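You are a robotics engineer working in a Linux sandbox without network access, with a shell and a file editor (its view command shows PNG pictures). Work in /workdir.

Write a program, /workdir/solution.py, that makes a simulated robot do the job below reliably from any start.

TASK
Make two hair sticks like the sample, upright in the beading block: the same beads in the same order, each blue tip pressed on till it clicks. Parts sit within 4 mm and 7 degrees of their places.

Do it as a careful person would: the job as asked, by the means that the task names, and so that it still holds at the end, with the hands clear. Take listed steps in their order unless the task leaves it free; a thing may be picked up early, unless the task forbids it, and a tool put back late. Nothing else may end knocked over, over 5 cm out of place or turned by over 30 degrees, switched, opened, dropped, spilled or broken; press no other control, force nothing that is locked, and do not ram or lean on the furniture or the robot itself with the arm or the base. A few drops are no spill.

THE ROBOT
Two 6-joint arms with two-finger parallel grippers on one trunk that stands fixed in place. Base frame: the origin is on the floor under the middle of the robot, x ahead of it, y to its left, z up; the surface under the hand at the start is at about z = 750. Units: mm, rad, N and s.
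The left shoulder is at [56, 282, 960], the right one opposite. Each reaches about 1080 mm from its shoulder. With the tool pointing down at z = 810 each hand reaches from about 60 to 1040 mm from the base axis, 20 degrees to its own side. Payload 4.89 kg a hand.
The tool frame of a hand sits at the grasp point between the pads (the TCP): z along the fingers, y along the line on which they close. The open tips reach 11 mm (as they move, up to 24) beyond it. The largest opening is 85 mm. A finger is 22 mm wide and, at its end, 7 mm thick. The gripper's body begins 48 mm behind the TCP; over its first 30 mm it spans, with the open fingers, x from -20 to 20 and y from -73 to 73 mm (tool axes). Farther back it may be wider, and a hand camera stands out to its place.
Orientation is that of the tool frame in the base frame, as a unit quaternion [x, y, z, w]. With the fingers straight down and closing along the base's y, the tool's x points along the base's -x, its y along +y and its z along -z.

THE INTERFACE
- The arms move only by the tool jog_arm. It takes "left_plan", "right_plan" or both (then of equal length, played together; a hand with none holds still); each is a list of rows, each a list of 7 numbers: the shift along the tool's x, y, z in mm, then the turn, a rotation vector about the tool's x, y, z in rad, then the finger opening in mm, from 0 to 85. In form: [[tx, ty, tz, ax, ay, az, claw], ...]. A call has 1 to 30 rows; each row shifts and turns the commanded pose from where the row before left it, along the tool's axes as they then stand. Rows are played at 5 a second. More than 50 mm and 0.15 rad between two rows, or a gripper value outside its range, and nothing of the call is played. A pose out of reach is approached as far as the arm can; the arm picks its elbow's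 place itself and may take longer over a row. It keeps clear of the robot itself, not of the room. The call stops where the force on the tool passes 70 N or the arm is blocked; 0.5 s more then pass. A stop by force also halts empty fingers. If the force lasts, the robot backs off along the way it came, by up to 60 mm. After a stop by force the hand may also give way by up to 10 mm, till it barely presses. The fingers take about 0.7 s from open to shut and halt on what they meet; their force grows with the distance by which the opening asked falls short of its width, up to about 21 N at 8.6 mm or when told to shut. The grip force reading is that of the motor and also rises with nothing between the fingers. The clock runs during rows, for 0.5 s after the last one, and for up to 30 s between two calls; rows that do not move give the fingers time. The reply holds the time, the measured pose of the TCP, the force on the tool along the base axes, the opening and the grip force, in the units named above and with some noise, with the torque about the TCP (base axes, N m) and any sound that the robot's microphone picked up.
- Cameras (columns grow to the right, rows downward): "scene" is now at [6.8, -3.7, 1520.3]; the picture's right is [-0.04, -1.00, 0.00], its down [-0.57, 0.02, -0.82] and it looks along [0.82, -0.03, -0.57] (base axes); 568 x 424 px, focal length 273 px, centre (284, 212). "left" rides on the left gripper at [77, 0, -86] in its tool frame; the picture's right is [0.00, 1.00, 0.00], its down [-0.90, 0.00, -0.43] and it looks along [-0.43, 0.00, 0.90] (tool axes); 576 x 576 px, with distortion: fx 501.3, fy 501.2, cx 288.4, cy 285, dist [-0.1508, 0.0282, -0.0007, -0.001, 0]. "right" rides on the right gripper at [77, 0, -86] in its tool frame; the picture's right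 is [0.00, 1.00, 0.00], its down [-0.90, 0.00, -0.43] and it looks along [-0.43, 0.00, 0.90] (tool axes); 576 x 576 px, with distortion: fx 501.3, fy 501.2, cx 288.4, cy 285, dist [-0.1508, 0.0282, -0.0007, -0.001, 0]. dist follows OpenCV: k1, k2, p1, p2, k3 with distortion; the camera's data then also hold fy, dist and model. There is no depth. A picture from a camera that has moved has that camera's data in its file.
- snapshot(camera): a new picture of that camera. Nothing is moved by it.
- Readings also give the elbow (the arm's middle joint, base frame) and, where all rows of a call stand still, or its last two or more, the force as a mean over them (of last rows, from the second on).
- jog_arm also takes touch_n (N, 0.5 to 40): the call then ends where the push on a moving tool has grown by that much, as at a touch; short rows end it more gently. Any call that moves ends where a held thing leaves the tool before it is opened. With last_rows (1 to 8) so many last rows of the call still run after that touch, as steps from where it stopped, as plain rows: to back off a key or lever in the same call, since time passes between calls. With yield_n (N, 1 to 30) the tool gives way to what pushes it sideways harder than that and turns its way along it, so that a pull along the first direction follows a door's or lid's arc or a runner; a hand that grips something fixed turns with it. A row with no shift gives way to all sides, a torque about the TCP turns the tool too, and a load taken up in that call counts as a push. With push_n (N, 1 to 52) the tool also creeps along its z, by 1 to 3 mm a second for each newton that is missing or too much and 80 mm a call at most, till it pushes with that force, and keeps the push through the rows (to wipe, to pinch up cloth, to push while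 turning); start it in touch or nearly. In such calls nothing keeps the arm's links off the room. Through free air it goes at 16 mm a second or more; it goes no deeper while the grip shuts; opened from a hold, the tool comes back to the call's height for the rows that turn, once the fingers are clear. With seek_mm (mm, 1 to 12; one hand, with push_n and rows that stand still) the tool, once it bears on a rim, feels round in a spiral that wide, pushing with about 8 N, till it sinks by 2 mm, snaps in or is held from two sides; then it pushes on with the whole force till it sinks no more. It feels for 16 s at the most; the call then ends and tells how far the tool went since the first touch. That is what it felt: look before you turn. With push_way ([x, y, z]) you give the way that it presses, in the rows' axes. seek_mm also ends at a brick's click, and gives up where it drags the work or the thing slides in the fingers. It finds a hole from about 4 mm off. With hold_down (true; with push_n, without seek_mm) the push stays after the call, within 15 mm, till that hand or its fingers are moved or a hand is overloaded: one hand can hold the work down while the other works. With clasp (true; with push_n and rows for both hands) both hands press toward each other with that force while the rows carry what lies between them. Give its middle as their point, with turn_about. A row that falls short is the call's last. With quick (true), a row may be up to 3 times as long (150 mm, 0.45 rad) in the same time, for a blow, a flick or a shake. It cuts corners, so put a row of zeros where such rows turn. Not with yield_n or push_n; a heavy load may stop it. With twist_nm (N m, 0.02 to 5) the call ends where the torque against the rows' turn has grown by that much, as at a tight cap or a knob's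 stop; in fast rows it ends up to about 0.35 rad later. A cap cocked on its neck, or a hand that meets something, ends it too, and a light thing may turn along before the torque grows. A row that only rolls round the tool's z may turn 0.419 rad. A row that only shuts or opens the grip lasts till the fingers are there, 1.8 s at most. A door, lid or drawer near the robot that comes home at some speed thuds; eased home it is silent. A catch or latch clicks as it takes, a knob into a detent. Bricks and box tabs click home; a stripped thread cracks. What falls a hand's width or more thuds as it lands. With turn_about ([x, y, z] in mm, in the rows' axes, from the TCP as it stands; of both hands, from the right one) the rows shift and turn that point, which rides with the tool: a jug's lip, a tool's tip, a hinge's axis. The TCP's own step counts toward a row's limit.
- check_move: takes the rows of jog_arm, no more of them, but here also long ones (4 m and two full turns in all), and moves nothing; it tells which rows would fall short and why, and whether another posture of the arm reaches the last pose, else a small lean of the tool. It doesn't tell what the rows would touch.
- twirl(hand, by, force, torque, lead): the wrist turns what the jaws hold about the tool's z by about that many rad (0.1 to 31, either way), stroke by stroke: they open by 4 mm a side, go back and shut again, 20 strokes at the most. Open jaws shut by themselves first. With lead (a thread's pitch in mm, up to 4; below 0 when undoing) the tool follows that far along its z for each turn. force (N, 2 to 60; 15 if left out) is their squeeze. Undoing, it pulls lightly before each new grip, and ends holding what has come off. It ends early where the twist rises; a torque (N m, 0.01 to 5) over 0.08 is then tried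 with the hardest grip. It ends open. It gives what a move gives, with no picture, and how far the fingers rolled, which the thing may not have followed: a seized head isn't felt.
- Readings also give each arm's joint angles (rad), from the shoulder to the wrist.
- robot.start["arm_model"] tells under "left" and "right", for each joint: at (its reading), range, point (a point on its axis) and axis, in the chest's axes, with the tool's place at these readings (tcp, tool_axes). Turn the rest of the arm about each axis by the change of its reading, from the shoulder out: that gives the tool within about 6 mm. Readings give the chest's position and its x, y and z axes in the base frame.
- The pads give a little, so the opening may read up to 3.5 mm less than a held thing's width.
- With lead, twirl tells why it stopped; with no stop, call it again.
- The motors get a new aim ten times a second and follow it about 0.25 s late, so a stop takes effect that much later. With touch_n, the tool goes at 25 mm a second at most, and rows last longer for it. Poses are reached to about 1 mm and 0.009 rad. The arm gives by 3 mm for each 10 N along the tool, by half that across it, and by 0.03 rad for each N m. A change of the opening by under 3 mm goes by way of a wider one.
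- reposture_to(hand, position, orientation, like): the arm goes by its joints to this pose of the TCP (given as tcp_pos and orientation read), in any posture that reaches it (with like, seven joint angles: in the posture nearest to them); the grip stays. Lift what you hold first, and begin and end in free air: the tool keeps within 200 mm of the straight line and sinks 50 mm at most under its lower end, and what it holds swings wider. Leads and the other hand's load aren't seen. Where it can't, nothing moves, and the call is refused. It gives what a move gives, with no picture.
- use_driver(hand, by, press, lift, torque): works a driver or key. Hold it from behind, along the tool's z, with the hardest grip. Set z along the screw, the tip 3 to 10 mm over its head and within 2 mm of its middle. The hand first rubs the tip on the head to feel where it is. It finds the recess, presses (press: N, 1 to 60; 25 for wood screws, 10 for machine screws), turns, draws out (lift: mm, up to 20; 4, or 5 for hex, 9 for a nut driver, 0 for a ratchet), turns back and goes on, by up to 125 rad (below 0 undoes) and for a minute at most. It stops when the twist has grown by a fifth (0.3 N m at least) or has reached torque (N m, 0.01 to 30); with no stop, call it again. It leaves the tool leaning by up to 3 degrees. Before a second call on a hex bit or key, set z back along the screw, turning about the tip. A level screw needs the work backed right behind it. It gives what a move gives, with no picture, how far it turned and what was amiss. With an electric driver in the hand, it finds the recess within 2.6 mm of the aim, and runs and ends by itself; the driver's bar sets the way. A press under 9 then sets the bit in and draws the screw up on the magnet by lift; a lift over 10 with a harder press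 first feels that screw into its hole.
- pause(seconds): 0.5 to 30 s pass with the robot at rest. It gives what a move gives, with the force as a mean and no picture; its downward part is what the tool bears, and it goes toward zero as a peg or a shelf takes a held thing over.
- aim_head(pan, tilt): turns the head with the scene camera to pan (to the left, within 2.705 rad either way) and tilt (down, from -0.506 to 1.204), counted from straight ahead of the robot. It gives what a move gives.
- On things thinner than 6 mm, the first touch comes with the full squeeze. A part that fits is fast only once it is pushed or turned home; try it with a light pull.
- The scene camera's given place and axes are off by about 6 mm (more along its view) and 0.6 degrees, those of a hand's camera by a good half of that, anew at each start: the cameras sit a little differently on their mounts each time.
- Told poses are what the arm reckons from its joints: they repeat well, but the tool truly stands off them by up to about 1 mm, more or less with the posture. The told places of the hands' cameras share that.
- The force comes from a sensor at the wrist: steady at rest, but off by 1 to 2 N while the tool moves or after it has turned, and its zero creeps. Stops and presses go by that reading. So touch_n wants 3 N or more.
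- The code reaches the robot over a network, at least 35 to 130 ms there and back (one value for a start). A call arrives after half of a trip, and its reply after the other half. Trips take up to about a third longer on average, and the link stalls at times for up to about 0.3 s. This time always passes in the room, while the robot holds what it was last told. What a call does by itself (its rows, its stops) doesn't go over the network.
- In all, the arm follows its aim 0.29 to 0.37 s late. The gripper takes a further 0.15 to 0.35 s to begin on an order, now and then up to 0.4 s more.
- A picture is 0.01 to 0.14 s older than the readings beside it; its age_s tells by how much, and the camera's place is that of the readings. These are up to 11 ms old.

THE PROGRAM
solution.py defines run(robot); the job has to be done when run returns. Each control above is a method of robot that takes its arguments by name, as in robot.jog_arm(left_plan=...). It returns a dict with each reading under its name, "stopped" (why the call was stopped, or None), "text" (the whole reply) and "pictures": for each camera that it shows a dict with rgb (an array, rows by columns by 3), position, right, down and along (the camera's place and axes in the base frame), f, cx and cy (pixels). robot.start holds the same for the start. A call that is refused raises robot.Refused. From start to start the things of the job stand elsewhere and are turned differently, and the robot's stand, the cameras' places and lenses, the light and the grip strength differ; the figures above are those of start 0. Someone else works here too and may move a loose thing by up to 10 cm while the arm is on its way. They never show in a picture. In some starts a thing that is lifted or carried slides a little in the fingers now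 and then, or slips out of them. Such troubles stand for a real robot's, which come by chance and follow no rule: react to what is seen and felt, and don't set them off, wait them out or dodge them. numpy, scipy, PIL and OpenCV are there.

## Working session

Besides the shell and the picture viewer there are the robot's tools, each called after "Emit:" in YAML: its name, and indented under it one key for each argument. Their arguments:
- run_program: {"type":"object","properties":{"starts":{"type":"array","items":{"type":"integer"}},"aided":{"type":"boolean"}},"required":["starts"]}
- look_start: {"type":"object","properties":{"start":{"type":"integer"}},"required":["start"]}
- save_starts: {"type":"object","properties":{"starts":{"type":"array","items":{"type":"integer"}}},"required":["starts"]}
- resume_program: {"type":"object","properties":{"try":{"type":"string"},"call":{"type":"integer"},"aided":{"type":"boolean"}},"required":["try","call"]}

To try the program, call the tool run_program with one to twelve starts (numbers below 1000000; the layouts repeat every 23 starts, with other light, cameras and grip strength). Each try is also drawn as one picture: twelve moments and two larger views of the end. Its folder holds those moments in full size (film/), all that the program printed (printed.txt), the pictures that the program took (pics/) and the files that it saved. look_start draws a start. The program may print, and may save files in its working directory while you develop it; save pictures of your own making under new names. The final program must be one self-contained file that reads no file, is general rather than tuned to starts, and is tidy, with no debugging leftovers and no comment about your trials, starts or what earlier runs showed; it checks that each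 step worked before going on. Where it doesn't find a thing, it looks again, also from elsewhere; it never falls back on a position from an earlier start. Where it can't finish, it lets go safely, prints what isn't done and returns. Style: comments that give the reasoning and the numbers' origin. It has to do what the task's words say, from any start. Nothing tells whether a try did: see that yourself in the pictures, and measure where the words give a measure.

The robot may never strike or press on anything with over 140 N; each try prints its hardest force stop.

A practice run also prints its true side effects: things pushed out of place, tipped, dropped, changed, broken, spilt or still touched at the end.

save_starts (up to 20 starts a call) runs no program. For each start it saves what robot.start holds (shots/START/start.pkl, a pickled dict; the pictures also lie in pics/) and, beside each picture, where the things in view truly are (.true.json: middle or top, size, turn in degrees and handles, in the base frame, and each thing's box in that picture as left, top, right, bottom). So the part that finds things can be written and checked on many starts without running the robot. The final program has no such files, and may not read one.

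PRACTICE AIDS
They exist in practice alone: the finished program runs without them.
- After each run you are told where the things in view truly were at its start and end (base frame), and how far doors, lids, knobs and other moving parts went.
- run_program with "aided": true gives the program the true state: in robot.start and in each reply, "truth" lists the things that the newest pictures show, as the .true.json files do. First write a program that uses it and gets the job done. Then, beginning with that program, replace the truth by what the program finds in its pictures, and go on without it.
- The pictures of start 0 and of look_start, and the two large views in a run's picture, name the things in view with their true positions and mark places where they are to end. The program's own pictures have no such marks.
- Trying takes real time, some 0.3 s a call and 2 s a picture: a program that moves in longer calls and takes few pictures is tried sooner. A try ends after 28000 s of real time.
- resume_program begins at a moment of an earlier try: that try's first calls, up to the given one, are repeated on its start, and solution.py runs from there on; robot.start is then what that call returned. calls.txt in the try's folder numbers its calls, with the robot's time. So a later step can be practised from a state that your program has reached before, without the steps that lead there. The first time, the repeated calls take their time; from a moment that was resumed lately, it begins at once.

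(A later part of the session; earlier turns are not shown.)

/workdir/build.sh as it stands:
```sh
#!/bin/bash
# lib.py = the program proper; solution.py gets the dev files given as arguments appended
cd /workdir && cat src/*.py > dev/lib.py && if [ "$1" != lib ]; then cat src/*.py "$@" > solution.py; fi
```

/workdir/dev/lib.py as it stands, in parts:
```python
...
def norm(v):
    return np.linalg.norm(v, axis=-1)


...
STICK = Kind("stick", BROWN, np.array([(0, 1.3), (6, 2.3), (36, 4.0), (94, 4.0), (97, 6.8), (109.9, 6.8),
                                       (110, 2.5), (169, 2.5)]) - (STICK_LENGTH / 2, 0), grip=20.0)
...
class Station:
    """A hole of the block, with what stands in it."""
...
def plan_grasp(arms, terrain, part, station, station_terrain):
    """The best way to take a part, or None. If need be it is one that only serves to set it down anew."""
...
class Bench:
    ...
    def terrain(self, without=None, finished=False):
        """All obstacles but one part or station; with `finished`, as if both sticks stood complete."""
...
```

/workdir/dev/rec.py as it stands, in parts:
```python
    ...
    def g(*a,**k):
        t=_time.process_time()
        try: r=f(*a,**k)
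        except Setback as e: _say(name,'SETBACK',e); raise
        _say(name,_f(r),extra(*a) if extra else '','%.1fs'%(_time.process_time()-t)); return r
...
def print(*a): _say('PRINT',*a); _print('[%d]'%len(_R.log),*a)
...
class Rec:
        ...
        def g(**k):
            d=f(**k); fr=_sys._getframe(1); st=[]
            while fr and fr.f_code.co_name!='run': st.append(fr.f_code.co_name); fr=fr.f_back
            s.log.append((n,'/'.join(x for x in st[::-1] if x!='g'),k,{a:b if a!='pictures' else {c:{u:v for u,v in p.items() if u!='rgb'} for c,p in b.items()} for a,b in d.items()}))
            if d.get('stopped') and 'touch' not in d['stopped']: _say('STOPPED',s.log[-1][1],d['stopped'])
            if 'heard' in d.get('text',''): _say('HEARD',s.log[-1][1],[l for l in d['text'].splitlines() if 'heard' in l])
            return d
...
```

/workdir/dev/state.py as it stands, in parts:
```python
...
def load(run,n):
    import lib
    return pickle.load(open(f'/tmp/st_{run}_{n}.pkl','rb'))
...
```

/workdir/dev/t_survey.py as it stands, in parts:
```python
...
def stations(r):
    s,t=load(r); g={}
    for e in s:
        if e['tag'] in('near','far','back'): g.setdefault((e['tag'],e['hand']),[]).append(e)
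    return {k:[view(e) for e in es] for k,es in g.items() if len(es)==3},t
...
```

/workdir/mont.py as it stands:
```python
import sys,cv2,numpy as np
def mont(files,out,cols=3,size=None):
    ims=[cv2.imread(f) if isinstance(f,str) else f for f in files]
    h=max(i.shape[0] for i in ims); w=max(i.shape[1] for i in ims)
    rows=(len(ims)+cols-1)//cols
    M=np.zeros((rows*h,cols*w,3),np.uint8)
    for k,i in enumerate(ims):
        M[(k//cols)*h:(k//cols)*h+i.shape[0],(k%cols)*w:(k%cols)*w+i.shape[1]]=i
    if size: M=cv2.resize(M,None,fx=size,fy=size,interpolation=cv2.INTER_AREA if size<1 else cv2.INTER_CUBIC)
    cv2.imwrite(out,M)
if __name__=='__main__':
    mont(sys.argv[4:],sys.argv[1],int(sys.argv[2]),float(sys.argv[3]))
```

```bash
cd /workdir; cat src/j_job.py; cat dev/terr.py dev/tr.sh dev/state.py
```

```text
# ---------------------------------------------------------------------------
# Handling the parts
# ---------------------------------------------------------------------------
TOUCH = 4.0  # N; the force reading is off by up to 2 N while the tool moves
FAINT = 0.8  # clarity: a thing that is there gets 1 to 3, an empty place 0.3 or less
SNAP, HARDEST_PRESS = 10.0, 28.0  # N: what a tip needs to go on, and what it gets at the most


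def check_hold(arm):
    if arm.shut:
        raise Setback(f"the {arm.held.kind.name} has slipped out of the fingers")


def is_held_well(seen, expected):
    """Whether a bead or tip has neither rolled in the fingers nor come to hang off the pads' edge."""
    return seen.axis @ expected.axis > np.cos(20 * DEG) and abs(seen.centre[0]) < PAD_HALF_WIDTH + 3.5


def let_go(arm):
    arm.held = None
    arm.set_claw(arm.gap + SLACK)


def take_hold(bench, part, station, terrain):
    """Close the fingers on a part that is meant for a station. Returns the grasp."""
    kind = part.kind
    grasp = plan_grasp(bench.arms, terrain, part, station, bench.terrain(without=station))
    if grasp is None:
        part.credit = 0.21  # so that its twin, if there is one, is tried next
        raise Setback(f"there is no room to grip the {kind.name} at {part.centre.round()}")
    arm = grasp.arm
    bench.park(arm.other)
    arm.travel(bench.terrain(), grasp.above, grasp.axes, grasp.opening)
    # A last look: it may have been moved meanwhile, and from here the camera's errors matter least.
    view = arm.look()
    seen = part if terrain.hides(part.surface, view.place, 14, 0).mean() > 0.15 else refind(part, view)
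    shift = seen.centre - part.centre
    if (seen.credit < 0.15 and seen.clarity < FAINT) or norm(shift) > 3.5:
        raise Setback(f"the {kind.name} is no longer where it was")
    grasp.position = target = grasp.position + shift
    up = unit(grasp.above - target)
    if arm.line(target + 5 * up, step=4, touch_n=TOUCH) or arm.line(target, step=1.2, touch_n=TOUCH):
        if (arm.position - target) @ up > 2:
            arm.line(grasp.above)
            raise Setback(f"the fingers met something above the {kind.name}")
        arm.line(arm.position + up)  # they grazed the ground, and need room to close
    centre = in_tool(seen, arm.position, arm.axes).centre * (1, 0, 1)  # the fingers will centre it
    arm.set_claw(0)
    gap = arm.gap
    if not -3.5 < gap - grasp.width < 2:  # the pads give by up to 3.5 mm
        arm.set_claw(grasp.opening)
        arm.line(grasp.above)
        raise Setback(f"the fingers closed to {gap:.1f} mm, which is not the {kind.name}")
    arm.held = replace(grasp.held, centre=centre)
    return grasp


def pick(bench, part, station):
    """Take a part off the table and lift it a little. True if it can go in place as it is held."""
    grasp = take_hold(bench, part, station, bench.terrain(without=part))
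    arm = grasp.arm
    bench.loose.remove(part)
    arm.line(grasp.above, step=10)
    check_hold(arm)
    seen = fit_held(arm.held, [arm.look()])
    if seen.clarity > FAINT and part.kind is not STICK and not is_held_well(seen, arm.held):
        arm.held = seen
        return False
    return grasp.final


def set_down(bench):
    """Put the held part on a free spot of the board."""
    arm, terrain = bench.holder, bench.terrain()
    seen = fit_held(arm.held, [arm.look()])
    if seen.clarity > FAINT:
        arm.held = seen
    position, axes = plan_set_down(arm, terrain, bench.free_spots(arm, terrain))
    arm.travel(terrain, position + Grasp.LIFT * UP, axes)
    if not arm.line(position + 4 * UP, step=4, touch_n=TOUCH):
        arm.line(position - 2 * UP, step=0.8, touch_n=TOUCH)
    check_hold(arm)
    held = arm.held
    bench.loose.append(Part(held.kind, arm.position + arm.axes @ held.centre, arm.axes @ held.axis, 9, 1))
    let_go(arm)
    arm.line(position + Grasp.LIFT * UP)


def sight_mouth(station, views):
    """Where pictures show a station's hole, or the end of its pin."""
    if not station.built:
        holes, clarities = zip(*[fit_hole(view, station.hole) for view in views])
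        if min(clarities) < 0.5 or norm(holes[0] - holes[-1]) > 3:
            raise Setback("the hole is not to be seen")
        return np.mean(holes, 0)
    pin, _ = fit_pin(views, station.hole, station.beads)
    if pin.clarity < FAINT:
        raise Setback("the pin is not to be seen")
    return pin.at(PIN_END.length / 2)


def line_up(bench, station):
    """Bring the held part upright to 3 mm above a station. Returns the mouth and how deep the hand can go."""
    arm, terrain, round_about = bench.holder, bench.terrain(), bench.terrain(without=station)
    name = arm.held.kind.name
    plan = plan_delivery(arm, round_about, station, arm.held)
    if plan is None:
        raise Setback(f"the {name} cannot be brought to its place as it is held")
    # Part and mouth are seen in the same pictures, with the tool turned as it will
    # stay, so the errors of the camera and of the arm cancel.
    views = []
    for lookout in sorted(plan.lookouts, key=lambda lookout: norm(lookout - arm.position)):
        arm.travel(terrain, lookout, plan.axes)
        views.append(arm.look())
    mouth = sight_mouth(station, views)
    for tolerance in (0.8, 0.8, 1.1, 1.4):  # mm; the countersinks catch twice as much
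        check_hold(arm)
        seen = fit_held(arm.held, views[-1:])
        if seen.clarity < FAINT:
            raise Setback(f"the {name} is not clearly seen in the fingers")
        arm.held = seen
        axes = arm.aim[1]
        upright = (axes @ seen.axis)[2] > np.cos(tolerance * (1.6 if seen.kind is STICK else 5) * DEG)
        axes = axes if upright else righted(axes, seen)
        position = over(mouth + 3 * UP, axes, seen)
        if upright and norm((position - arm.aim[0])[:2]) < tolerance:
            return mouth, plan.depth
        ends = position - np.outer([-8, plan.depth], UP)
        if not arm.can_stand(round_about, ends, np.array([axes] * 2), hand_points(arm.gap + SLACK), 3).all():
            raise Setback(f"the {name} has turned too far in the fingers")
        arm.line(position + 8 * UP, axes, step=12)
        arm.line(position, step=4, touch_n=TOUCH)
        views.append(arm.look())
    raise Setback(f"the {name} keeps sliding in the fingers")


def lower(arm, mouth, depth, step, touch=TOUCH):
    """Lower the held part until it is `depth` past a mouth or meets something. Returns how far it got."""
    level = over(mouth, arm.axes, arm.held)
    arm.line(level - depth * UP, step=step, touch_n=touch)
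    return level[2] - arm.position[2]


def slide_in(arm, mouth, depth):
    """Lower the held stick into a hole, or the held bead down a pin. True if it went in."""
    reached = lower(arm, mouth, 11, 1.0)
    if reached > 9:
        reached = lower(arm, mouth, depth, 3.0)
    return reached > (25 if arm.held.kind is STICK else 8)  # from there its own weight takes it home


def press_home(arm, hardest):
    """Press the held tip down until it has snapped on and bears on the beads. True if it has."""
    free, touched, snapped = arm.force, arm.position[2], False
    # The arm and the wrist give by some 6 mm for each 10 N, so the aim must go well past the seat.
    for _ in range(18):
        arm.line(arm.aim[0] - 1.5 * UP, step=0.8)
        push = arm.force - free
        touched = arm.position[2] if push[2] < 3 else touched
        snapped |= any(sound in arm.reply["text"] for sound in ("snap", "click"))
        skidded = norm(push[:2]) > 4.5
        if push[2] > (SNAP if snapped else hardest) or skidded or arm.shut:
            break
    sunk = touched - arm.position[2]  # 7 to 8 mm to the seat, about 1 if it has caught on the pin's end
    arm.line(arm.position)  # takes the load off
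    return snapped or (sunk > 6 and not skidded)


def press_on(arm, mouth, setbacks):
    """Press the held tip onto a pin. True if it went on."""
    lower(arm, mouth, -1, 1.0)
    return press_home(arm, min(SNAP + 4 + 2 * setbacks, HARDEST_PRESS))  # pressed hard, a caught tip skids off


def press_again(bench, station, tip):
    """Take hold of a tip that sits on its pin without having snapped on, and press it home."""
    terrain = bench.terrain(without=station)
    terrain.add(station.hole, tip.bottom, 13)
    grasp = take_hold(bench, tip, station, terrain)
    press_home(grasp.arm, HARDEST_PRESS)
    let_go(grasp.arm)
    grasp.arm.line(grasp.above, step=10)


def put_in_place(bench, station):
    """Put the held part on a station and let go of it."""
    arm = bench.holder
    kind = arm.held.kind
    mouth, depth = line_up(bench, station)
    clear = over(mouth + 14 * UP, arm.axes, arm.held)
    if kind is TIP:
        went_well = press_on(arm, mouth, bench.setbacks)
    else:
        went_well = slide_in(arm, mouth, min(depth, station.depth - 2))
    if went_well or arm.shut:
        station.in_doubt = True
        let_go(arm)
    arm.line(clear, step=10)
    if arm.held:
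        raise Setback(f"the {kind.name} did not go in place")


def has_arrived(bench, station, kind):
    """Whether pictures show a part of a kind in place, on top of what a station had before."""
    top = at_height(station.hole, PIN_Z)
    views = bench.side_views(top)
    if kind is TIP:
        return fit_upright_tip(views, top).genuine
    pin, last = fit_pin(views, station.hole, station.beads + [kind] * (kind in BEADS))
    return pin.clarity > FAINT if kind is STICK else last.clarity > 1.6  # the bare pin alone gives a bead up to 1.3


# ---------------------------------------------------------------------------
# The job
# ---------------------------------------------------------------------------
def insist(bench, tries, step, *arguments):
    """Carry out a step, with some more tries after setbacks."""
    for attempt in range(1, tries + 1):
        try:
            outcome = step(*arguments)
            bench.setbacks = 0
            return outcome
        except Setback as setback:
            bench.setbacks += 1
            if attempt == tries or isinstance(setback, Missing):
                raise
            print(f"Trying again: {setback}.")


def note_loss(bench):
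    """If a part has slipped out of the fingers, open them and look where it fell."""
    arm = bench.holder
    if arm and arm.shut:
        kind, place = arm.held.kind, arm.position
        for station in bench.stations:  # it may have dropped right in place
            station.in_doubt |= norm((station.hole - place)[:2]) < 30
        let_go(arm)
        bench.look_round(place, kind)


def add(bench, station, kind):
    """Get a part of a kind and put it on a station, going on from whatever an earlier try has left."""
    note_loss(bench)
    if bench.holder and bench.setbacks % 2 == 0:  # this hold keeps failing
        set_down(bench)
    if not (station.in_doubt and has_arrived(bench, station, kind)):
        station.in_doubt = False
        for _ in range(4):
            if not bench.holder and not pick(bench, bench.locate(kind), station):
                set_down(bench)
        if not bench.holder:
            raise Setback(f"the {kind.name} does not come to lie well")
        put_in_place(bench, station)
        if not has_arrived(bench, station, kind):
            raise Setback(f"the {kind.name} is not seen in its place")
    station.built.append(kind)
    station.in_doubt = False


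def bring_forward(bench):
    """Move those parts into the open that standing sticks would shut in."""
    station = Station(bench.stations[0].hole, [STICK])
    settled = [part for part in bench.loose if part.kind is STICK]
    note_loss(bench)
    for _ in range(20):
        if bench.holder:
            set_down(bench)
            settled.append(bench.loose[-1])
        guess = next((part for part in bench.loose if part not in settled and part.genuine
                      and norm(part.centre - bench.on_jig(50, 0)) < 140), None)
        if guess is None:
            return
        settled.append(guess)
        grasp = plan_grasp(bench.arms, bench.terrain(without=guess, finished=True), guess, station, bench.terrain())
        if not (grasp and grasp.final) and (part := bench.examine(guess)):
            pick(bench, part, station)


def inspect(bench, station, order):
    """Compare a finished stick with the sample. A tip that is not home is pressed again."""
    top = at_height(station.hole, bench.sample[2])
    tip, beads = read_stick(bench.side_views(top), top)
    if tip.centre[2] > top[2] + 2.5:  # it snaps 3 mm above its seat
        press_again(bench, station, tip)
        raise Setback("its tip stood higher than the sample's")
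    if beads != order:
        raise Setback("its beads are seen as: " + ", ".join(kind.name for kind in beads))


def empty_hands(bench):
    note_loss(bench)
    if bench.holder:
        set_down(bench)


def make_sticks(bench):
    """Do the job as far as it can be done. Returns what is not done, and why."""
    insist(bench, 3, bench.set_up)
    insist(bench, 3, bench.survey)
    insist(bench, 3, bench.find_sample)
    order = insist(bench, 4, bench.read_sample)
    print("The sample, from the collar up:", ", ".join(kind.name for kind in order))
    try:
        insist(bench, 6, bring_forward, bench)
    except Setback as setback:
        print(f"Going on: {setback}.")
    steps = [(station, STICK) for station in bench.stations]
    steps += itertools.product(bench.stations, order + [TIP])
    undone = {}
    for station, kind in steps:
        if station.name not in undone:  # one stick's trouble does not hold up the other
            try:
                insist(bench, 3, empty_hands, bench)
                insist(bench, 10, add, bench, station, kind)
                if kind is TIP:
                    insist(bench, 4, inspect, bench, station, order)
            except Setback as setback:
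                undone[station.name] = setback
    return undone


def run(robot):
    bench = Bench(robot)
    try:
        undone = make_sticks(bench)
    except Setback as setback:
        undone = {"both hair sticks": setback}
    endings = {"emptying the hands": (empty_hands, bench)}
    endings.update({f"parking the {arm.name} arm": (bench.park, arm) for arm in bench.arms})
    for what, ending in endings.items():
        try:
            insist(bench, 3, *ending)
        except Setback as setback:
            undone[what] = setback
    for what, why in undone.items():
        print(f"Not done: {what}: {why}.")
    if not undone:
        print("Both hair sticks stand finished in the block.")
# terr.py npz... : local terrain round the part
import sys,numpy as np,cv2
sys.path.insert(0,'/workdir')
from mont import mont
ims=[]
for f in sys.argv[1:]:
    d=np.load(f); c=d['c']; i,j=int(c[0]-200),int(c[1]+800); R=110
    h=d['h'][i-R:i+R,j-R:j+R][::-1,::-1]
    im=cv2.applyColorMap(np.clip((h-748)*3,0,255).astype(np.uint8),cv2.COLORMAP_TURBO); im=cv2.resize(im,None,fx=2,fy=2,interpolation=0)
    cv2.circle(im,(2*R,2*R),14,(255,255,255)); cv2.putText(im,f[5:],(3,14),0,.5,(255,255,255)); ims.append(im)
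    print(f,d['kind'],c.round(1),d['a'].round(2),'max within 12',h[R-12:R+12,R-12:R+12].max())
mont(ims,'/tmp/t.png',min(len(ims),3))
#!/bin/bash
# tr.sh RUN from to [grep]
grep '^\[' /workdir/runs/$1/trace.txt | sed 's/ guess.*//; s/  */ /g; s/ [0-9.]*s$//; s/\(\.[0-9]\)[0-9]\( [-0-9. ]*\] a=\)/\1\2/; s/ (left hand).*//; s/ (right hand).*//; s/insist\///' | awk -F'[][]' -v a=$2 -v b=$3 '$2>=a && $2<=b' | grep -E "${4:-.}" | cut -c1-${W:-190}
# state.py RUN N : replay to call N and store the bench in /tmp/st_RUN_N.pkl ; load(run,n) gives it back with the current lib
import sys,pickle,os
sys.path.insert(0,'/workdir/dev'); sys.path.insert(0,'/workdir')
def load(run,n):
    import lib
    return pickle.load(open(f'/tmp/st_{run}_{n}.pkl','rb'))
if __name__=='__main__':
    from replay import replay
    M,fr=replay('/workdir/runs/'+sys.argv[1],int(sys.argv[2])); b=fr['run'].get('bench') or fr['insist']['bench']
    for a in b.arms: a.robot=None; a.reply=None
    pickle.dump(b,open(f'/tmp/st_{sys.argv[1]}_{sys.argv[2]}.pkl','wb'))
```

```bash
cd /workdir; ls runs/017_start98 | head -40; cat runs/017_start98/printed.txt | cut -c1-200 | head -30; dev/tr.sh 017_start98 60 130 | head -60; python3 dev/terr.py $(ls runs/017_start98/plan*.npz | head -6)
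```

```text
calls.txt
film
film.png
log.pkl
pics
plan110.npz
plan117.npz
plan439.npz
plan445.npz
plan451.npz
plan457.npz
plan463.npz
plan469.npz
printed.txt
solution.py
trace.txt
[110] The sample, from the collar up: red bead, white bead, green bead, yellow bead
[117] Trying again: there is no room to grip the white bead at [958. -22. 763.].
[439] Trying again: there is no room to grip the white bead at [958. -21. 763.].
[445] Trying again: there is no room to grip the white bead at [958. -21. 763.].
[451] Trying again: there is no room to grip the white bead at [958. -21. 763.].
[457] Trying again: there is no room to grip the white bead at [957. -21. 763.].
[463] Trying again: there is no room to grip the white bead at [958. -21. 763.].
[469] Trying again: there is no room to grip the white bead at [958. -21. 763.].
[475] Trying again: there is no room to grip the white bead at [957. -21. 763.].
[481] Trying again: there is no room to grip the white bead at [958. -21. 763.].
[487] Trying again: there is no room to grip the white bead at [957. -21. 763.].
[494] Not done: the left hair stick: there is no room to grip the white bead at [957. -21. 763.].
[494] calls 494 cpu 272 07:38 08:09
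[97] survey None 
[104] fit_upright_tip blue tip c=[932.1 100.08 938.18] a=[0. 0. 1.] cl=2.31 cr=0.93 ERR=[141.2 -8.9 171.2] tilt 0/0
[110] fit_upright_tip blue tip c=[932.0 99.17 936.69] a=[0. 0. 1.] cl=2.60 cr=0.76 ERR=[ 16. 339.2 169.7] tilt 0/0
[110] read_stick (blue tip c=[932.0 99.17 936.69] a=[0. 0. 1.] cl=2.60 cr=0.76 ERR=[ 16. 339.2 169.7] tilt 0/0; (red bead; white bead; green bead; yellow bead))
[110] PRINT The sample, from the collar up: red bead, white bead, green bead, yellow bead
[110] plan_grasp None
[117] examine white bead c=[957.9 -21.53 763. ] a=[0. 0. 1.] cl=2.68 cr=0.91 ERR=[-0. -0.5 0. ] tilt 0/0
[117] plan_grasp None
[117] PRINT Trying again: there is no room to grip the white bead at [958. -22. 763.].
[117] plan_grasp right p=[ 910.49 -146.46 785.61] z=[-0.16 0.54 -0.83] y=[ 0.97 0.25 -0.03] open=27.0 final=True held=[-7. -0. 20.97] [ 0.52 -0. -0.86]
[123] examine stick c=[791.5 -49.71 774.85] a=[-0. -1. -0.] cl=1.48 cr=0.32 ERR=[-0.4 0.3 0.9] tilt 90/90
[123] plan_grasp right p=[787.03 -81.44 791.57] z=[ 0.22 0.56 -0.8 ] y=[ 0.97 -0. 0.26] open=25.6 final=True held=[16.64 -0. 32.09] [-0.83 0. -0.56]
[126] refind stick c=[791.8 -50.58 774.85] a=[-0. -1. -0.] cl=1.76 cr=0.41 ERR=[-0.1 -0.6 0.9] tilt 90/90
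[129] pick gap=13.6 held=[16.82 0. 31.99]
runs/017_start98/plan110.npz white bead [958.2 -21.7 763.9] [-0.04  0.1   0.99] max within 12 758.0
runs/017_start98/plan117.npz white bead [958.  -21.5 763. ] [0. 0. 1.] max within 12 758.0
runs/017_start98/plan439.npz white bead [957.5 -21.2 763. ] [0. 0. 1.] max within 12 758.0
runs/017_start98/plan445.npz white bead [957.6 -21.2 763. ] [0. 0. 1.] max within 12 758.0
runs/017_start98/plan451.npz white bead [957.6 -21.2 763. ] [0. 0. 1.] max within 12 758.0
runs/017_start98/plan457.npz white bead [957.4 -21.2 763. ] [0. 0. 1.] max within 12 763.4489
```

View /tmp/t.png

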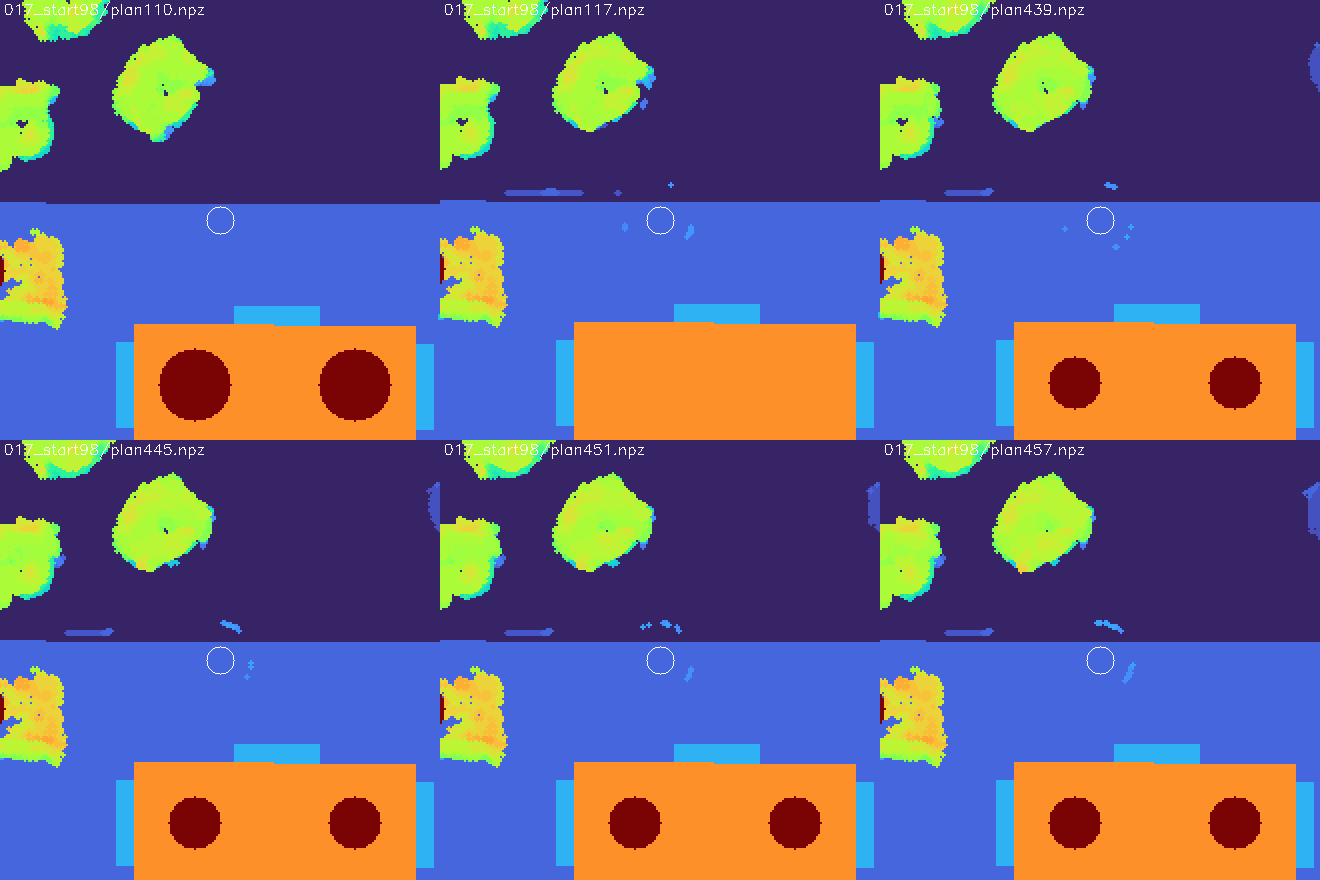

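```bash
cd /workdir; ./build.sh lib; time python3 dev/state.py 017_start98 117; cat > /tmp/a.py <<'E'
import sys,time; sys.path.insert(0,'/workdir/dev')
from state import load
import lib,numpy as np
from lib import *
b=load('017_start98',117)
p=min(b.loose,key=lambda p:norm(p.centre-[958,-21,763])); print(p.kind.name,p.centre,p.kind.radius,p.kind.length)
near=b.clutter[norm((b.clutter-p.centre)[:,:2])<35]; print(len(near)); print(np.c_[norm((near-p.centre)[:,:2]),near[:,2]].round(1)[::3].tolist())
st=Station(b.stations[0].hole,[STICK])
t=time.time(); print(plan_grasp(b.arms,b.terrain(without=p),p,st,b.terrain()),time.time()-t)
b.clutter=b.clutter[norm((b.clutter-p.centre)[:,:2])>=35]
t=time.time(); g=plan_grasp(b.arms,b.terrain(without=p),p,st,b.terrain());print(g and (g.arm.name,g.position,g.axes,g.opening,g.final),time.time()-t)
E
python3 /tmp/a.py; dev/tr.sh 015_start6 100 160 'white' | head
```

```text
[110] The sample, from the collar up: red bead, white bead, green bead, yellow bead
[117] Trying again: there is no room to grip the white bead at [958. -22. 763.].
[117] calls 117 cpu 79 08:28 08:29
white bead [957.98140439 -21.53074575 763.        ] 12.0 10.0
14
[[18.4, 764.5], [17.3, 764.5], [17.7, 764.5], [16.5, 762.5], [17.3, 764.5]]
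None 7.568637847900391
('right', array([952.42509276, -21.42491035, 785.00891069]), array([[ 0.82888722, -0.01904433,  0.55909149],
       [-0.01578846, -0.99981864, -0.01064945],
       [ 0.5591929 ,  0.        , -0.82903757]]), np.float64(36.0), np.True_) 1.369096040725708
[110] read_stick (blue tip c=[933.3 100. 937.29] a=[0. 0. 1.] cl=2.50 cr=0.72 ERR=[ 17.4 340. 170.3] tilt 0/0; (red bead; white bead; green bead; yellow bead))
[110] PRINT The sample, from the collar up: red bead, white bead, green bead, yellow bead
[117] examine white bead c=[957.8 -22.17 763. ] a=[0. 0. 1.] cl=3.23 cr=1.01 ERR=[-0.1 -1.2 0. ] tilt 0/0
[121] refind white bead c=[957.0 -21.97 763. ] a=[0. 0. 1.] cl=3.55 cr=0.94 ERR=[-0.9 -1. 0. ] tilt 0/0
[126] fit_held white bead c=[-7.4 0.27 19.99] a=[ 0.62 0.01 -0.78] cl=3.37 cr=0.00 ERR=[-0.9 -0.4 0.9] tilt 5/1
real	1m16.002s
user	1m14.791s
sys	0m4.806s
```

```bash
cd /workdir; cat src/e_parts.py
```

```text
# ---------------------------------------------------------------------------
# Beads, tips and sticks: their shapes, and fitting these to pictures
# ---------------------------------------------------------------------------
@dataclass(eq=False)
class Kind:
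    """A kind of part: a body of revolution in one colour."""
    name: str
    colour: np.ndarray
    profile: np.ndarray  # (height above the centre, radius)
    bored_ends: tuple = ()  # 1 is the upper end, -1 the lower
    dots: np.ndarray = None  # the colour of the dots round its waist
    grip: float = 0.0  # the height at which it is widest, and is held

    @property
    def radius(self):
        return self.profile[:, 1].max()

    @property
    def length(self):
        return np.ptp(self.profile[:, 0])

    def extent(self, axes, directions):
        """How far the body reaches from its centre in some directions."""
        along = dot(directions, axes)
        sideways = np.sqrt(np.maximum(dot(directions, directions) - along ** 2, 0))
        return (np.stack([along, sideways], -1) @ self.profile.T).max(-1)


def bead(name, colour, dots, width, length):
    """Every bead is a barrel whose flat faces are three quarters as wide as its waist."""
    level = np.linspace(-1, 1, 9)
    return Kind(name, colour, np.c_[level * length / 2, (1 - level ** 2 / 4) * width / 2], (1, -1), dots)


BEADS = [bead("red bead", RED, YELLOW, 20, 14), bead("white bead", WHITE, BLUE, 24, 10),
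         bead("green bead", GREEN, WHITE, 18, 15), bead("yellow bead", YELLOW, RED, 15, 12)]
TIP = Kind("blue tip", BLUE, np.array([(-9.5, 5.7), (-6.5, 6.6), (-2.9, 7.0), (1.0, 6.6), (3.8, 5.7),
                                       (6.7, 4.1), (9.5, 1.3)]), (-1,), grip=-2.5)
STICK = Kind("stick", BROWN, np.array([(0, 1.3), (6, 2.3), (36, 4.0), (94, 4.0), (97, 6.8), (109.9, 6.8),
                                       (110, 2.5), (169, 2.5)]) - (STICK_LENGTH / 2, 0), grip=20.0)
# Three convex pieces of a stick, which fix its place lengthwise.
POINT = Kind("point", BROWN, np.array([(-3, 1.3), (3, 2.3)]))
COLLAR = Kind("collar", BROWN, np.array([(-8, 4.0), (-5, 6.8), (7.4, 6.8), (8, 6.2)]))
PIN_END = Kind("pin", BRASS, np.array([(-4, 2.5), (2.4, 2.5), (4, 1.3)]))
BORE_RIMS = [(4.1, 0.0, 0.25), (2.85, 1.2, 0.5)]  # the countersink's edges: radius, depth, weight in a fit


@dataclass(eq=False)
class Part:
    """A thing's pose. The axis runs toward the end that is to be on top; a bead's runs either way."""
    kind: Kind
    centre: np.ndarray
    axis: np.ndarray
    clarity: float = 0.0  # see match
    credit: float = 0.0  # see judged

    @property
    def promise(self):
        """How sure it is that this is a part. Much is white, so a white bead must show its bore or dots too."""
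        return (self.clarity - (1.8 if self.kind.colour is WHITE else 0.6)) * np.clip(self.credit, 0, 0.6)

    @property
    def genuine(self):
        """In close pictures beads and tips promise 0.35 to 1.3, sticks 0.25 to 0.6."""
        return self.promise > 0.19

    def overlaps(self, other):
        """Whether two sightings are of the same thing. Sticks go by their pins, which are seen best."""
        height, within = (COLLAR_END / 2, 25) if self.kind is STICK else (0, 13)
        return self.kind is other.kind and norm((self.at(height) - other.at(height))[:2]) < within

    def at(self, height):
        """The point on the axis that far above the centre."""
        return self.centre + np.multiply.outer(height, self.axis)

    @property
    def surface(self):
        """Points all over the part."""
        heights = np.linspace(-0.5, 0.5, int(self.kind.length / 2.5) + 1) * self.kind.length
        radii = np.interp(heights, *self.kind.profile.T)
        return circle(self.at(heights), self.axis, radii[:, None, None], 16).reshape(-1, 3)

    @property
    def bottom(self):
        return self.centre[2] - self.kind.extent(self.axis, -UP)

    @property
    def top(self):
        return self.centre[2] + self.kind.extent(self.axis, UP)


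def outline(kind, view, centres, axes):
    """A part's silhouette for a stack of poses, as closed curves with the part on their left."""
    distance = norm(centres - view.place)
    sight = (centres - view.place) / distance[:, None]
    lengthwise = across(axes + 1e-6, sight)
    plane = np.stack([lengthwise, np.cross(lengthwise, sight)], 1)
    normals, rays = (heading(np.linspace(0, 2 * np.pi, count))[:, :2] for count in (33, 37))
    # The tangent planes pass through the camera, so they lean toward it.
    tangents = kind.extent(axes[:, None], normals @ plane - (sight * kind.radius / distance[:, None])[:, None])
    reach = (tangents[:, None] / np.maximum(rays @ normals.T, 1e-3)).min(-1)
    return centres[:, None] + reach[..., None] * (rays @ plane)


def match(kind, views, centres, axes, width):
    """How well poses of a part explain the pictures, seen `width` mm to each side of its edges."""
    if kind is STICK:
        return (0.75 * match_stick(views, centres + STICK_LENGTH / 2 * axes, axes, width, STICK_LENGTH, [])
                + 0.25 * match(POINT, views, centres - (STICK_LENGTH - POINT.length) / 2 * axes, axes, width))
    total = 0
    for view in views:
        pixels = max(width * view.scale(centres[0]), 0.8)
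        edge = Edge(view, outline(kind, view, centres, axes), pixels)
        shaded = view.of_held_part and kind.colour is WHITE  # between the fingers, white turns dark grey
        total += edge.mean(edge.strength + (0.5 if shaded else 2) * edge.step(kind.colour))
        toward = unit(view.place - centres)
        end = np.sign(dot(axes, toward))
        open_to_view = np.isin(end, kind.bored_ends) * np.clip(2 * abs(dot(axes, toward)) - 0.6, 0, 1)
        for radius, depth, weight in BORE_RIMS:
            rim = circle(centres + (end * (kind.length / 2 - depth))[:, None] * axes, axes, radius, 16)
            edge = Edge(view, rim, pixels)
            total += weight * open_to_view * edge.mean(edge.strength - 0.7)  # a missing bore counts against
        if view.of_held_part and kind in BEADS:
            total += open_to_view * match_face(kind, view, centres, end[:, None] * axes, pixels)
        if kind.dots is not None:
            waist = circle(centres, axes, kind.radius, 48)
            facing = np.clip(2 * dot(unit(waist - centres[:, None]), toward[:, None]) - 0.7, 0, 1)
            on_dot = sample(view.soft(0.7 * view.scale(centres[0]), kind.dots), view.project(waist))
            total += 12 * (facing * on_dot).mean(-1)
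    return total / len(views)


def match_face(kind, view, centres, axes, pixels):
    """What tells the tilt of a bead right before the camera: its face's rim, and the far end of its bore."""
    face = Edge(view, circle(centres + kind.length / 2 * axes, axes, kind.profile[0, 1]), pixels)
    radius, depth, _ = BORE_RIMS[1]
    half = (kind.length / 2 - depth) * axes
    rim = circle(centres - half, axes, radius, 16)
    rays = view.place - rim
    at_near_end = rim + rays * (2 * norm(half)[:, None] / (dot(rays, axes[:, None]) + 1e-6))[..., None]
    in_sight = np.clip(1 + 3 * (radius - norm(at_near_end - (centres + half)[:, None])), 0, 1)
    far = Edge(view, rim, pixels)
    return 0.7 * face.mean(face.strength) + 0.4 * far.mean(far.strength * in_sight[:, 1:])


def uppermost(beads):
    """The kind of the last thing on a pin, and how far its centre lies under the pin's end."""
    last = beads[-1] if beads else COLLAR
    return last, STICK_LENGTH - COLLAR_END - sum(kind.length for kind in beads) + last.length / 2


def match_stick(views, ends, axes, width, length, beads):
    """As match, for the last `length` mm of a stick whose pin ends at `ends`."""
    last, depth = uppermost(beads)
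    total = match(last, views, ends - depth * axes, axes, max(width, 0.6 * bool(beads)))  # beads have some play
    if not views[0].of_held_part:  # a held stick's pin runs out of the picture
        total = total / 2 + match(PIN_END, views, ends - PIN_END.length / 2 * axes, axes, width)
    depths = np.linspace(2, length - 1, 24)
    radii = np.interp(STICK_LENGTH / 2 - depths, *STICK.profile.T)[:, None]
    spine = ends[:, None] - depths[:, None] * axes[:, None]
    for view, side in itertools.product(views, (1, -1)):
        aside = side * unit(np.cross(axes, ends - view.place))[:, None]
        edge = Edge(view, spine + radii * aside, max(width * view.scale(ends[0]), 0.8))
        step = np.where(depths[1:] < STICK_LENGTH - COLLAR_END, edge.step(BRASS), edge.step(BROWN))
        total += edge.mean(edge.strength + side * step) / (2 * len(views))
    return total / 2.5


def refine(part, views, width, shift, swing, rounds=6, expected=None):
    """Improve a pose that may be off by about `shift` mm and `swing` rad.

    What the pictures leave open is settled by the expected pose, if there is one.
    """
    first = across(np.array([0.8, 0.59, 0.11]), part.axis)
    sideways = np.array([first, np.cross(part.axis, first)])

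    def score(trials):
        centres, axes = trials[:, :3], unit(part.axis + trials[:, 3:] @ sideways)
        fits = match(part.kind, views, centres, axes, width)
        if expected is not None:
            fits -= 0.06 * np.log1p((norm(centres - expected.centre) / 1.5) ** 2)
            firmness = 0.16 if part.kind is TIP else 0.06  # from above, a tip's outline says little of its tilt
            fits -= firmness * np.log1p((norm(axes - expected.axis) / 0.08) ** 2)
            if part.kind is not STICK:  # one picture hardly tells its distance
                fits -= 0.007 * ((centres - expected.centre) @ unit(expected.centre - views[0].place)) ** 2
        return fits

    best, clarity = climb(score, [*part.centre, 0, 0], [*np.broadcast_to(shift, 3), swing, swing], rounds, 100)
    return Part(part.kind, best[:3], unit(part.axis + best[3:] @ sideways), clarity)


def judged(part, views):
    """The part with its credit: how clearly its colour fills its outline and ends there.

    True parts get 0.4 to 1, painted look-alikes about 0.
    """
    values = []
    for view in views:
        if part.kind is STICK:  # judged by its pin, since its wood is much like the table's
            colour, hubs = BRASS, part.at(np.linspace(COLLAR_END + 8, STICK_LENGTH - 3, 30) - STICK_LENGTH / 2)
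            spokes = np.outer([1, -1] * 15, PIN_END.radius * unit(np.cross(part.axis, part.centre - view.place)))
        else:
            colour, hubs = part.kind.colour, part.centre
            spokes = outline(part.kind, view, part.centre[None], part.axis[None])[0] - hubs
        inside = np.concatenate([hubs + 0.6 * spokes, hubs + 0.75 * spokes])
        outside = hubs + spokes + 1.6 * unit(spokes)
        if view.shows(inside).mean() > 0.7 and view.shows(outside).mean() > 0.3:
            inner, outer = (sample(view.soft(0.7, colour), view.project(points[view.shows(points)]))
                            for points in (inside, outside))
            values.append(np.percentile(inner, 25) - np.percentile(outer, 65))
    boost = 2 if part.kind.colour is WHITE else 1  # the grey board is itself half white
    return replace(part, credit=boost * float(np.median(values or [0])))


def fit_part(kind, views, near, thorough=True):
    """The pose of a part that lies within a few mm of a place, however it is turned."""
    rank = np.arange(300) + 0.5  # directions spread evenly along a spiral; a bead needs only the upper half
    rise = 1 - rank / (150 if kind is TIP else 300)
    axes = heading(2.4 * rank) * np.sqrt(1 - rise ** 2)[:, None] + rise[:, None] * UP
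    scores = match(kind, views, np.tile(near, (len(axes), 1)), axes, 1.0)
    if not thorough:
        return judged(refine(Part(kind, near, axes[np.argmax(scores)]), views, 0.9, 1.0, 0.15, 4), views)
    starts = [UP, axes[np.argmax(scores - 100 * (abs(rise) > 0.08))]]  # standing and lying are likeliest
    for _ in range(3):
        closeness = axes @ np.transpose(starts)
        tried = (closeness if kind is TIP else abs(closeness)).max(1) > np.cos(30 * DEG)
        starts.append(axes[np.argmax(scores - 100 * tried)])
    fits = [refine(refine(Part(kind, near, axis), views, 0.9, (0.8, 0.8, 1.8), 0.1, 4), views, 0.4, 0.25, 0.08, 4)
            for axis in starts]
    return judged(refine(max(fits, key=lambda fit: fit.clarity), views, 0.35, 0.15, 0.03), views)


def fit_held(expected, views):
    """The pose of a part in the fingers, in the tool frame. It may have slid from where it was."""
    views = [view.from_tool() for view in views]
    kind = expected.kind
    swing = 3 / kind.length
    # It can slide between the pads, and pivot about the line on which they close.
    along, aside, angle = grid(np.arange(-9, 10, 1.5), [0] if kind is STICK else np.arange(-9, 10, 1.5),
                               np.arange(-0.3, 0.3, 0.01) if kind is STICK else np.arange(-0.8, 0.9, 0.2))
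    axes = turn(np.outer(angle, (0, 1, 0))) @ expected.axis
    pivot = ((0, 0, 19) - expected.centre) @ expected.axis
    centres = expected.at(pivot + along) + np.outer(aside, np.cross(expected.axis, (0, 1, 0))) - pivot * axes
    best = np.argmax(match(kind, views, centres, axes, 1.0))
    slid = refine(Part(kind, centres[best], axes[best]), views, 0.8, 0.6, swing / 2, 4, expected)
    fits = [refine(start, views, 0.35, 0.4, swing / 3, 9, expected) for start in (expected, slid)]
    fit = max(fits, key=lambda fit: fit.clarity)
    if kind is STICK:  # all depends on its point
        fit.clarity = min(fit.clarity, match(POINT, views, fit.at([(POINT.length - kind.length) / 2]),
                                             fit.axis[None], 0.4)[0])
    return fit


def refind(part, view):
    """The part as one more picture shows it: shifted sideways at the most."""
    for width, shift in ((0.9, 1.0), (0.4, 0.3)):
        part = refine(part, [view], width, (shift, shift, 0), 0)
    return judged(part, [view])


def fit_pin(views, hole, beads):
    """The end of the pin that stands in a hole, and the last thing on it, as parts."""
    pivot = hole - 5 * UP  # the stick rocks about the hole's narrow mouth
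    expected = end = at_height(hole, PIN_Z)
    for width, spread in ((1.0, 1.5), (0.35, 0.35)):
        def score(ends):
            bare = PIN_Z - STACK_Z - sum(kind.length for kind in beads)
            return (match_stick(views, ends, unit(ends - pivot), width, bare, beads)
                    - 0.04 * np.log1p((norm(ends - expected) / 1.5) ** 2))
        end, clarity = climb(score, end, [spread] * 3, 6)
    axis = unit(end - pivot)
    last, depth = uppermost(beads)
    pin = Part(PIN_END, end - PIN_END.length / 2 * axis, axis, clarity)
    return pin, refine(Part(last, end - depth * axis, axis), views, 0.5, 0.3, 0, 3)


def fit_upright_tip(views, near):
    """The tip that sits on a stick within a centimetre or so of a place."""
    tip = Part(TIP, near, UP)
    for width, shift in ((2.5, 6.0), (0.9, 1.2), (0.4, 0.3)):
        tip = refine(tip, views, width, shift, 0)
    return judged(tip, views)


# ---------------------------------------------------------------------------
# Finding things in pictures
# ---------------------------------------------------------------------------
def patches(view, colour):
    """Convex outlines of patches of a colour, for strict and for lax ideas of that colour."""
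    alike = view.soft(0.7, colour) * view.unhidden
    for threshold in np.arange(0.3, 0.96, 0.06):
        mask = (alike > threshold).astype(np.uint8)
        for contour in cv2.findContours(mask, cv2.RETR_LIST, cv2.CHAIN_APPROX_SIMPLE)[0]:
            if cv2.contourArea(contour, oriented=True) < -40:  # neither a speck nor a hole's edge
                yield cv2.convexHull(contour)


def blobs(kind, view, z):
    """Pixels of compact patches that have a kind's colour and, at the level z, its size."""
    found = []
    for hull in patches(view, kind.colour):
        moments = cv2.moments(hull)
        pixel = np.array([moments["m10"], moments["m01"]]) / moments["m00"]
        radius = kind.radius * view.scale(view.on_plane(pixel, z))
        size = moments["m00"] / (np.pi * radius ** 2)
        if 0.5 < size < 1.9 and cv2.minEnclosingCircle(hull)[1] < 1.75 * radius:
            found.append((abs(size - 1.05), pixel, radius))
    kept = []
    for _, pixel, radius in sorted(found, key=lambda blob: blob[0]):
        if all(norm(pixel - other) > radius for other in kept):
            kept.append(pixel)
    return kept


def triangulate(views, pixels):
    """The point nearest to the rays of a pixel in each view."""
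    rays = [unit(view.on_plane(pixel, 0) - view.place) for view, pixel in zip(views, pixels)]
    squares = [np.eye(3) - np.outer(ray, ray) for ray in rays]
    return np.linalg.solve(sum(squares), sum(square @ view.place for square, view in zip(squares, views)))


def sightings(kind, views, low, high):
    """Places between two levels where patches of a kind's colour line up in two pictures or more."""
    middle = (low + high) / 2
    seen = [(view, pixel) for view in views for pixel in blobs(kind, view, low)]
    found = []
    for (view_a, a), (view_b, b) in itertools.combinations(seen, 2):
        if view_a is not view_b and norm(view_a.on_plane(a, middle) - view_b.on_plane(b, middle)) < (high - low) / 2:
            place = triangulate([view_a, view_b], [a, b])
            agree = {view: pixel for view, pixel in seen if norm(view.project(place) - pixel) < 3 * view.scale(place)}
            if len(agree) > 1:
                found.append((len(agree), triangulate(agree, agree.values())))
    kept = []
    for _, place in sorted(found, key=lambda sighting: -sighting[0]):
        if low < place[2] < high and all(norm((place - other)[:2]) > kind.radius for other in kept):
            kept.append(place)
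    return kept


def lying_sticks(views):
    """Sticks, found by their brass pins."""
    pin = STICK_LENGTH - COLLAR_END
    sticks, tried = [], []
    for view in views:
        for hull in patches(view, BRASS):
            corners = view.on_plane(hull[:, 0], BOARD_Z + 10)
            middle, sides, angle = cv2.minAreaRect(corners[:, :2].astype(np.float32))
            middle = at_height(middle, BOARD_Z + 10)
            showing = [v for v in views if v.shows(corners).all()]
            if (abs(max(sides) - pin) > 12 or min(sides) > 9 or len(showing) < 2
                    or any(norm(middle - other) < 12 for other in tried)):
                continue
            tried.append(middle)
            along = heading(np.radians(angle + 90 * (sides[1] > sides[0])))
            way, rise = grid((1, -1), np.arange(-16, 30, 2))
            axes = np.outer(way, along)
            centres = middle + np.outer(rise, unit(view.place - middle)) - COLLAR_END / 2 * axes
            best = np.argmax(match(STICK, showing, centres, axes, 1.5))
            rough = refine(Part(STICK, centres[best], axes[best]), showing, 1.2, 1.5, 0.04, 8)
            sticks.append(judged(refine(rough, showing, 0.45, 0.4, 0.008, 8), showing))
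    return sticks


def loose_parts(kind, views, jig, thorough):
    """Whatever may be a part of a kind, lying on the table or on the jig."""
    if kind is STICK:
        return lying_sticks(views)
    parts = []
    for place in sightings(kind, views, TABLE_Z - 6, BLOCK_Z + 22):
        showing = [view for view in views if view.shows(place)]
        if showing and jig.headroom(place, 6) < 26:
            parts.append(fit_part(kind, showing, place, thorough))
    return parts


def read_stick(views, place):
    """The tip of an upright beaded stick near a place, and the beads under it from the bottom up."""
    tip = fit_upright_tip(views, place)
    if not tip.genuine:
        raise Setback(f"no blue tip is seen near {place.round()}")
    beads, level = [], tip.at(-TIP.length / 2)
    while True:
        alike = {kind: [] for kind in BEADS}
        for kind, view in itertools.product(BEADS, views):
            waist = circle(level - 0.5 * kind.length * UP, UP, kind.radius, 48)
            waist = waist[(waist - level) @ across(view.place - level, UP) > 0.6 * kind.radius]
            band = np.concatenate([waist - 2.5 * UP, waist, waist + 2.5 * UP])
            alike[kind].append(np.median(likeness(kind.colour, view.colours(band))))
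        kind = max(BEADS, key=lambda kind: np.mean(alike[kind]))
        if np.mean(alike[kind]) < 0.25 or level[2] - kind.length < STACK_Z - 5:
            return tip, beads
        beads.insert(0, kind)
        level = level - kind.length * UP
```

```bash
cd /workdir; ls runs/017_start{95,101,102,99,93,94}/plan*.npz; python3 dev/terr.py runs/017_start95/plan299.npz runs/017_start101/plan558.npz runs/017_start102/plan529.npz runs/017_start99/plan356.npz $(ls runs/017_start99/plan*.npz | tail -1); cat runs/017_start93/printed.txt runs/017_start99/printed.txt | cut -c1-150
```

```text
runs/017_start101/plan361.npz
runs/017_start101/plan558.npz
runs/017_start101/plan85.npz
runs/017_start101/plan92.npz
runs/017_start102/plan504.npz
runs/017_start102/plan529.npz
runs/017_start102/plan535.npz
runs/017_start102/plan91.npz
runs/017_start102/plan97.npz
runs/017_start93/plan106.npz
runs/017_start93/plan113.npz
runs/017_start93/plan85.npz
runs/017_start94/plan85.npz
runs/017_start95/plan119.npz
runs/017_start95/plan129.npz
runs/017_start95/plan142.npz
runs/017_start95/plan148.npz
runs/017_start95/plan299.npz
runs/017_start95/plan93.npz
runs/017_start99/plan356.npz
runs/017_start99/plan362.npz
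runs/017_start99/plan368.npz
runs/017_start99/plan602.npz
runs/017_start99/plan608.npz
runs/017_start99/plan614.npz
runs/017_start99/plan620.npz
runs/017_start99/plan86.npz
runs/017_start95/plan299.npz white bead [884.5  51.6 763. ] [0. 0. 1.] max within 12 766.10736
runs/017_start101/plan558.npz green bead [715.8 341.1 759. ] [ 0.98 -0.18  0.02] max within 12 772.5476
runs/017_start102/plan529.npz white bead [845.9 312.2 755. ] [0. 0. 1.] max within 12 774.2384
runs/017_start99/plan356.npz green bead [792.6 165.2 767. ] [-0.72  0.69  0.05] max within 12 758.0
runs/017_start99/plan86.npz green bead [983.4  66.7 766. ] [ 0.05 -0.06  1.  ] max within 12 758.0
[85] The sample, from the collar up: red bead, white bead, green bead, yellow bead
[124] Trying again: the left arm did not arrive: dropped on purpose.
[181] Trying again: the left arm did not arrive: dropped on purpose.
[545] Not done: the left hair stick: no loose stick is to be seen.
[545] calls 545 cpu 218 07:39 08:09
[86] The sample, from the collar up: red bead, white bead, green bead, yellow bead
[124] Trying again: the right arm did not arrive: dropped on purpose.
[305] Trying again: the left arm did not arrive: dropped on purpose.
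[342] Trying again: the left arm did not arrive: dropped on purpose.
[356] Trying again: there is no room to grip the green bead at [793. 165. 767.].
[362] Trying again: there is no room to grip the green bead at [793. 165. 767.].
[602] Trying again: there is no room to grip the green bead at [1069. -161.  759.].
[608] Trying again: there is no room to grip the green bead at [1069. -161.  759.].
[614] Trying again: there is no room to grip the green bead at [1070. -162.  759.].
[620] Trying again: there is no room to grip the green bead at [1069. -161.  759.].
[626] Trying again: there is no room to grip the green bead at [1069. -161.  759.].
[632] Trying again: there is no room to grip the green bead at [1069. -161.  759.].
[638] Trying again: there is no room to grip the green bead at [1069. -161.  759.].
[644] Trying again: there is no room to grip the green bead at [1070. -161.  757.].
[650] Trying again: there is no room to grip the green bead at [1069. -161.  759.].
[657] Not done: the left hair stick: there is no room to grip the green bead at [1069. -161.  759.].
[657] calls 657 cpu 255 07:38 08:17
```

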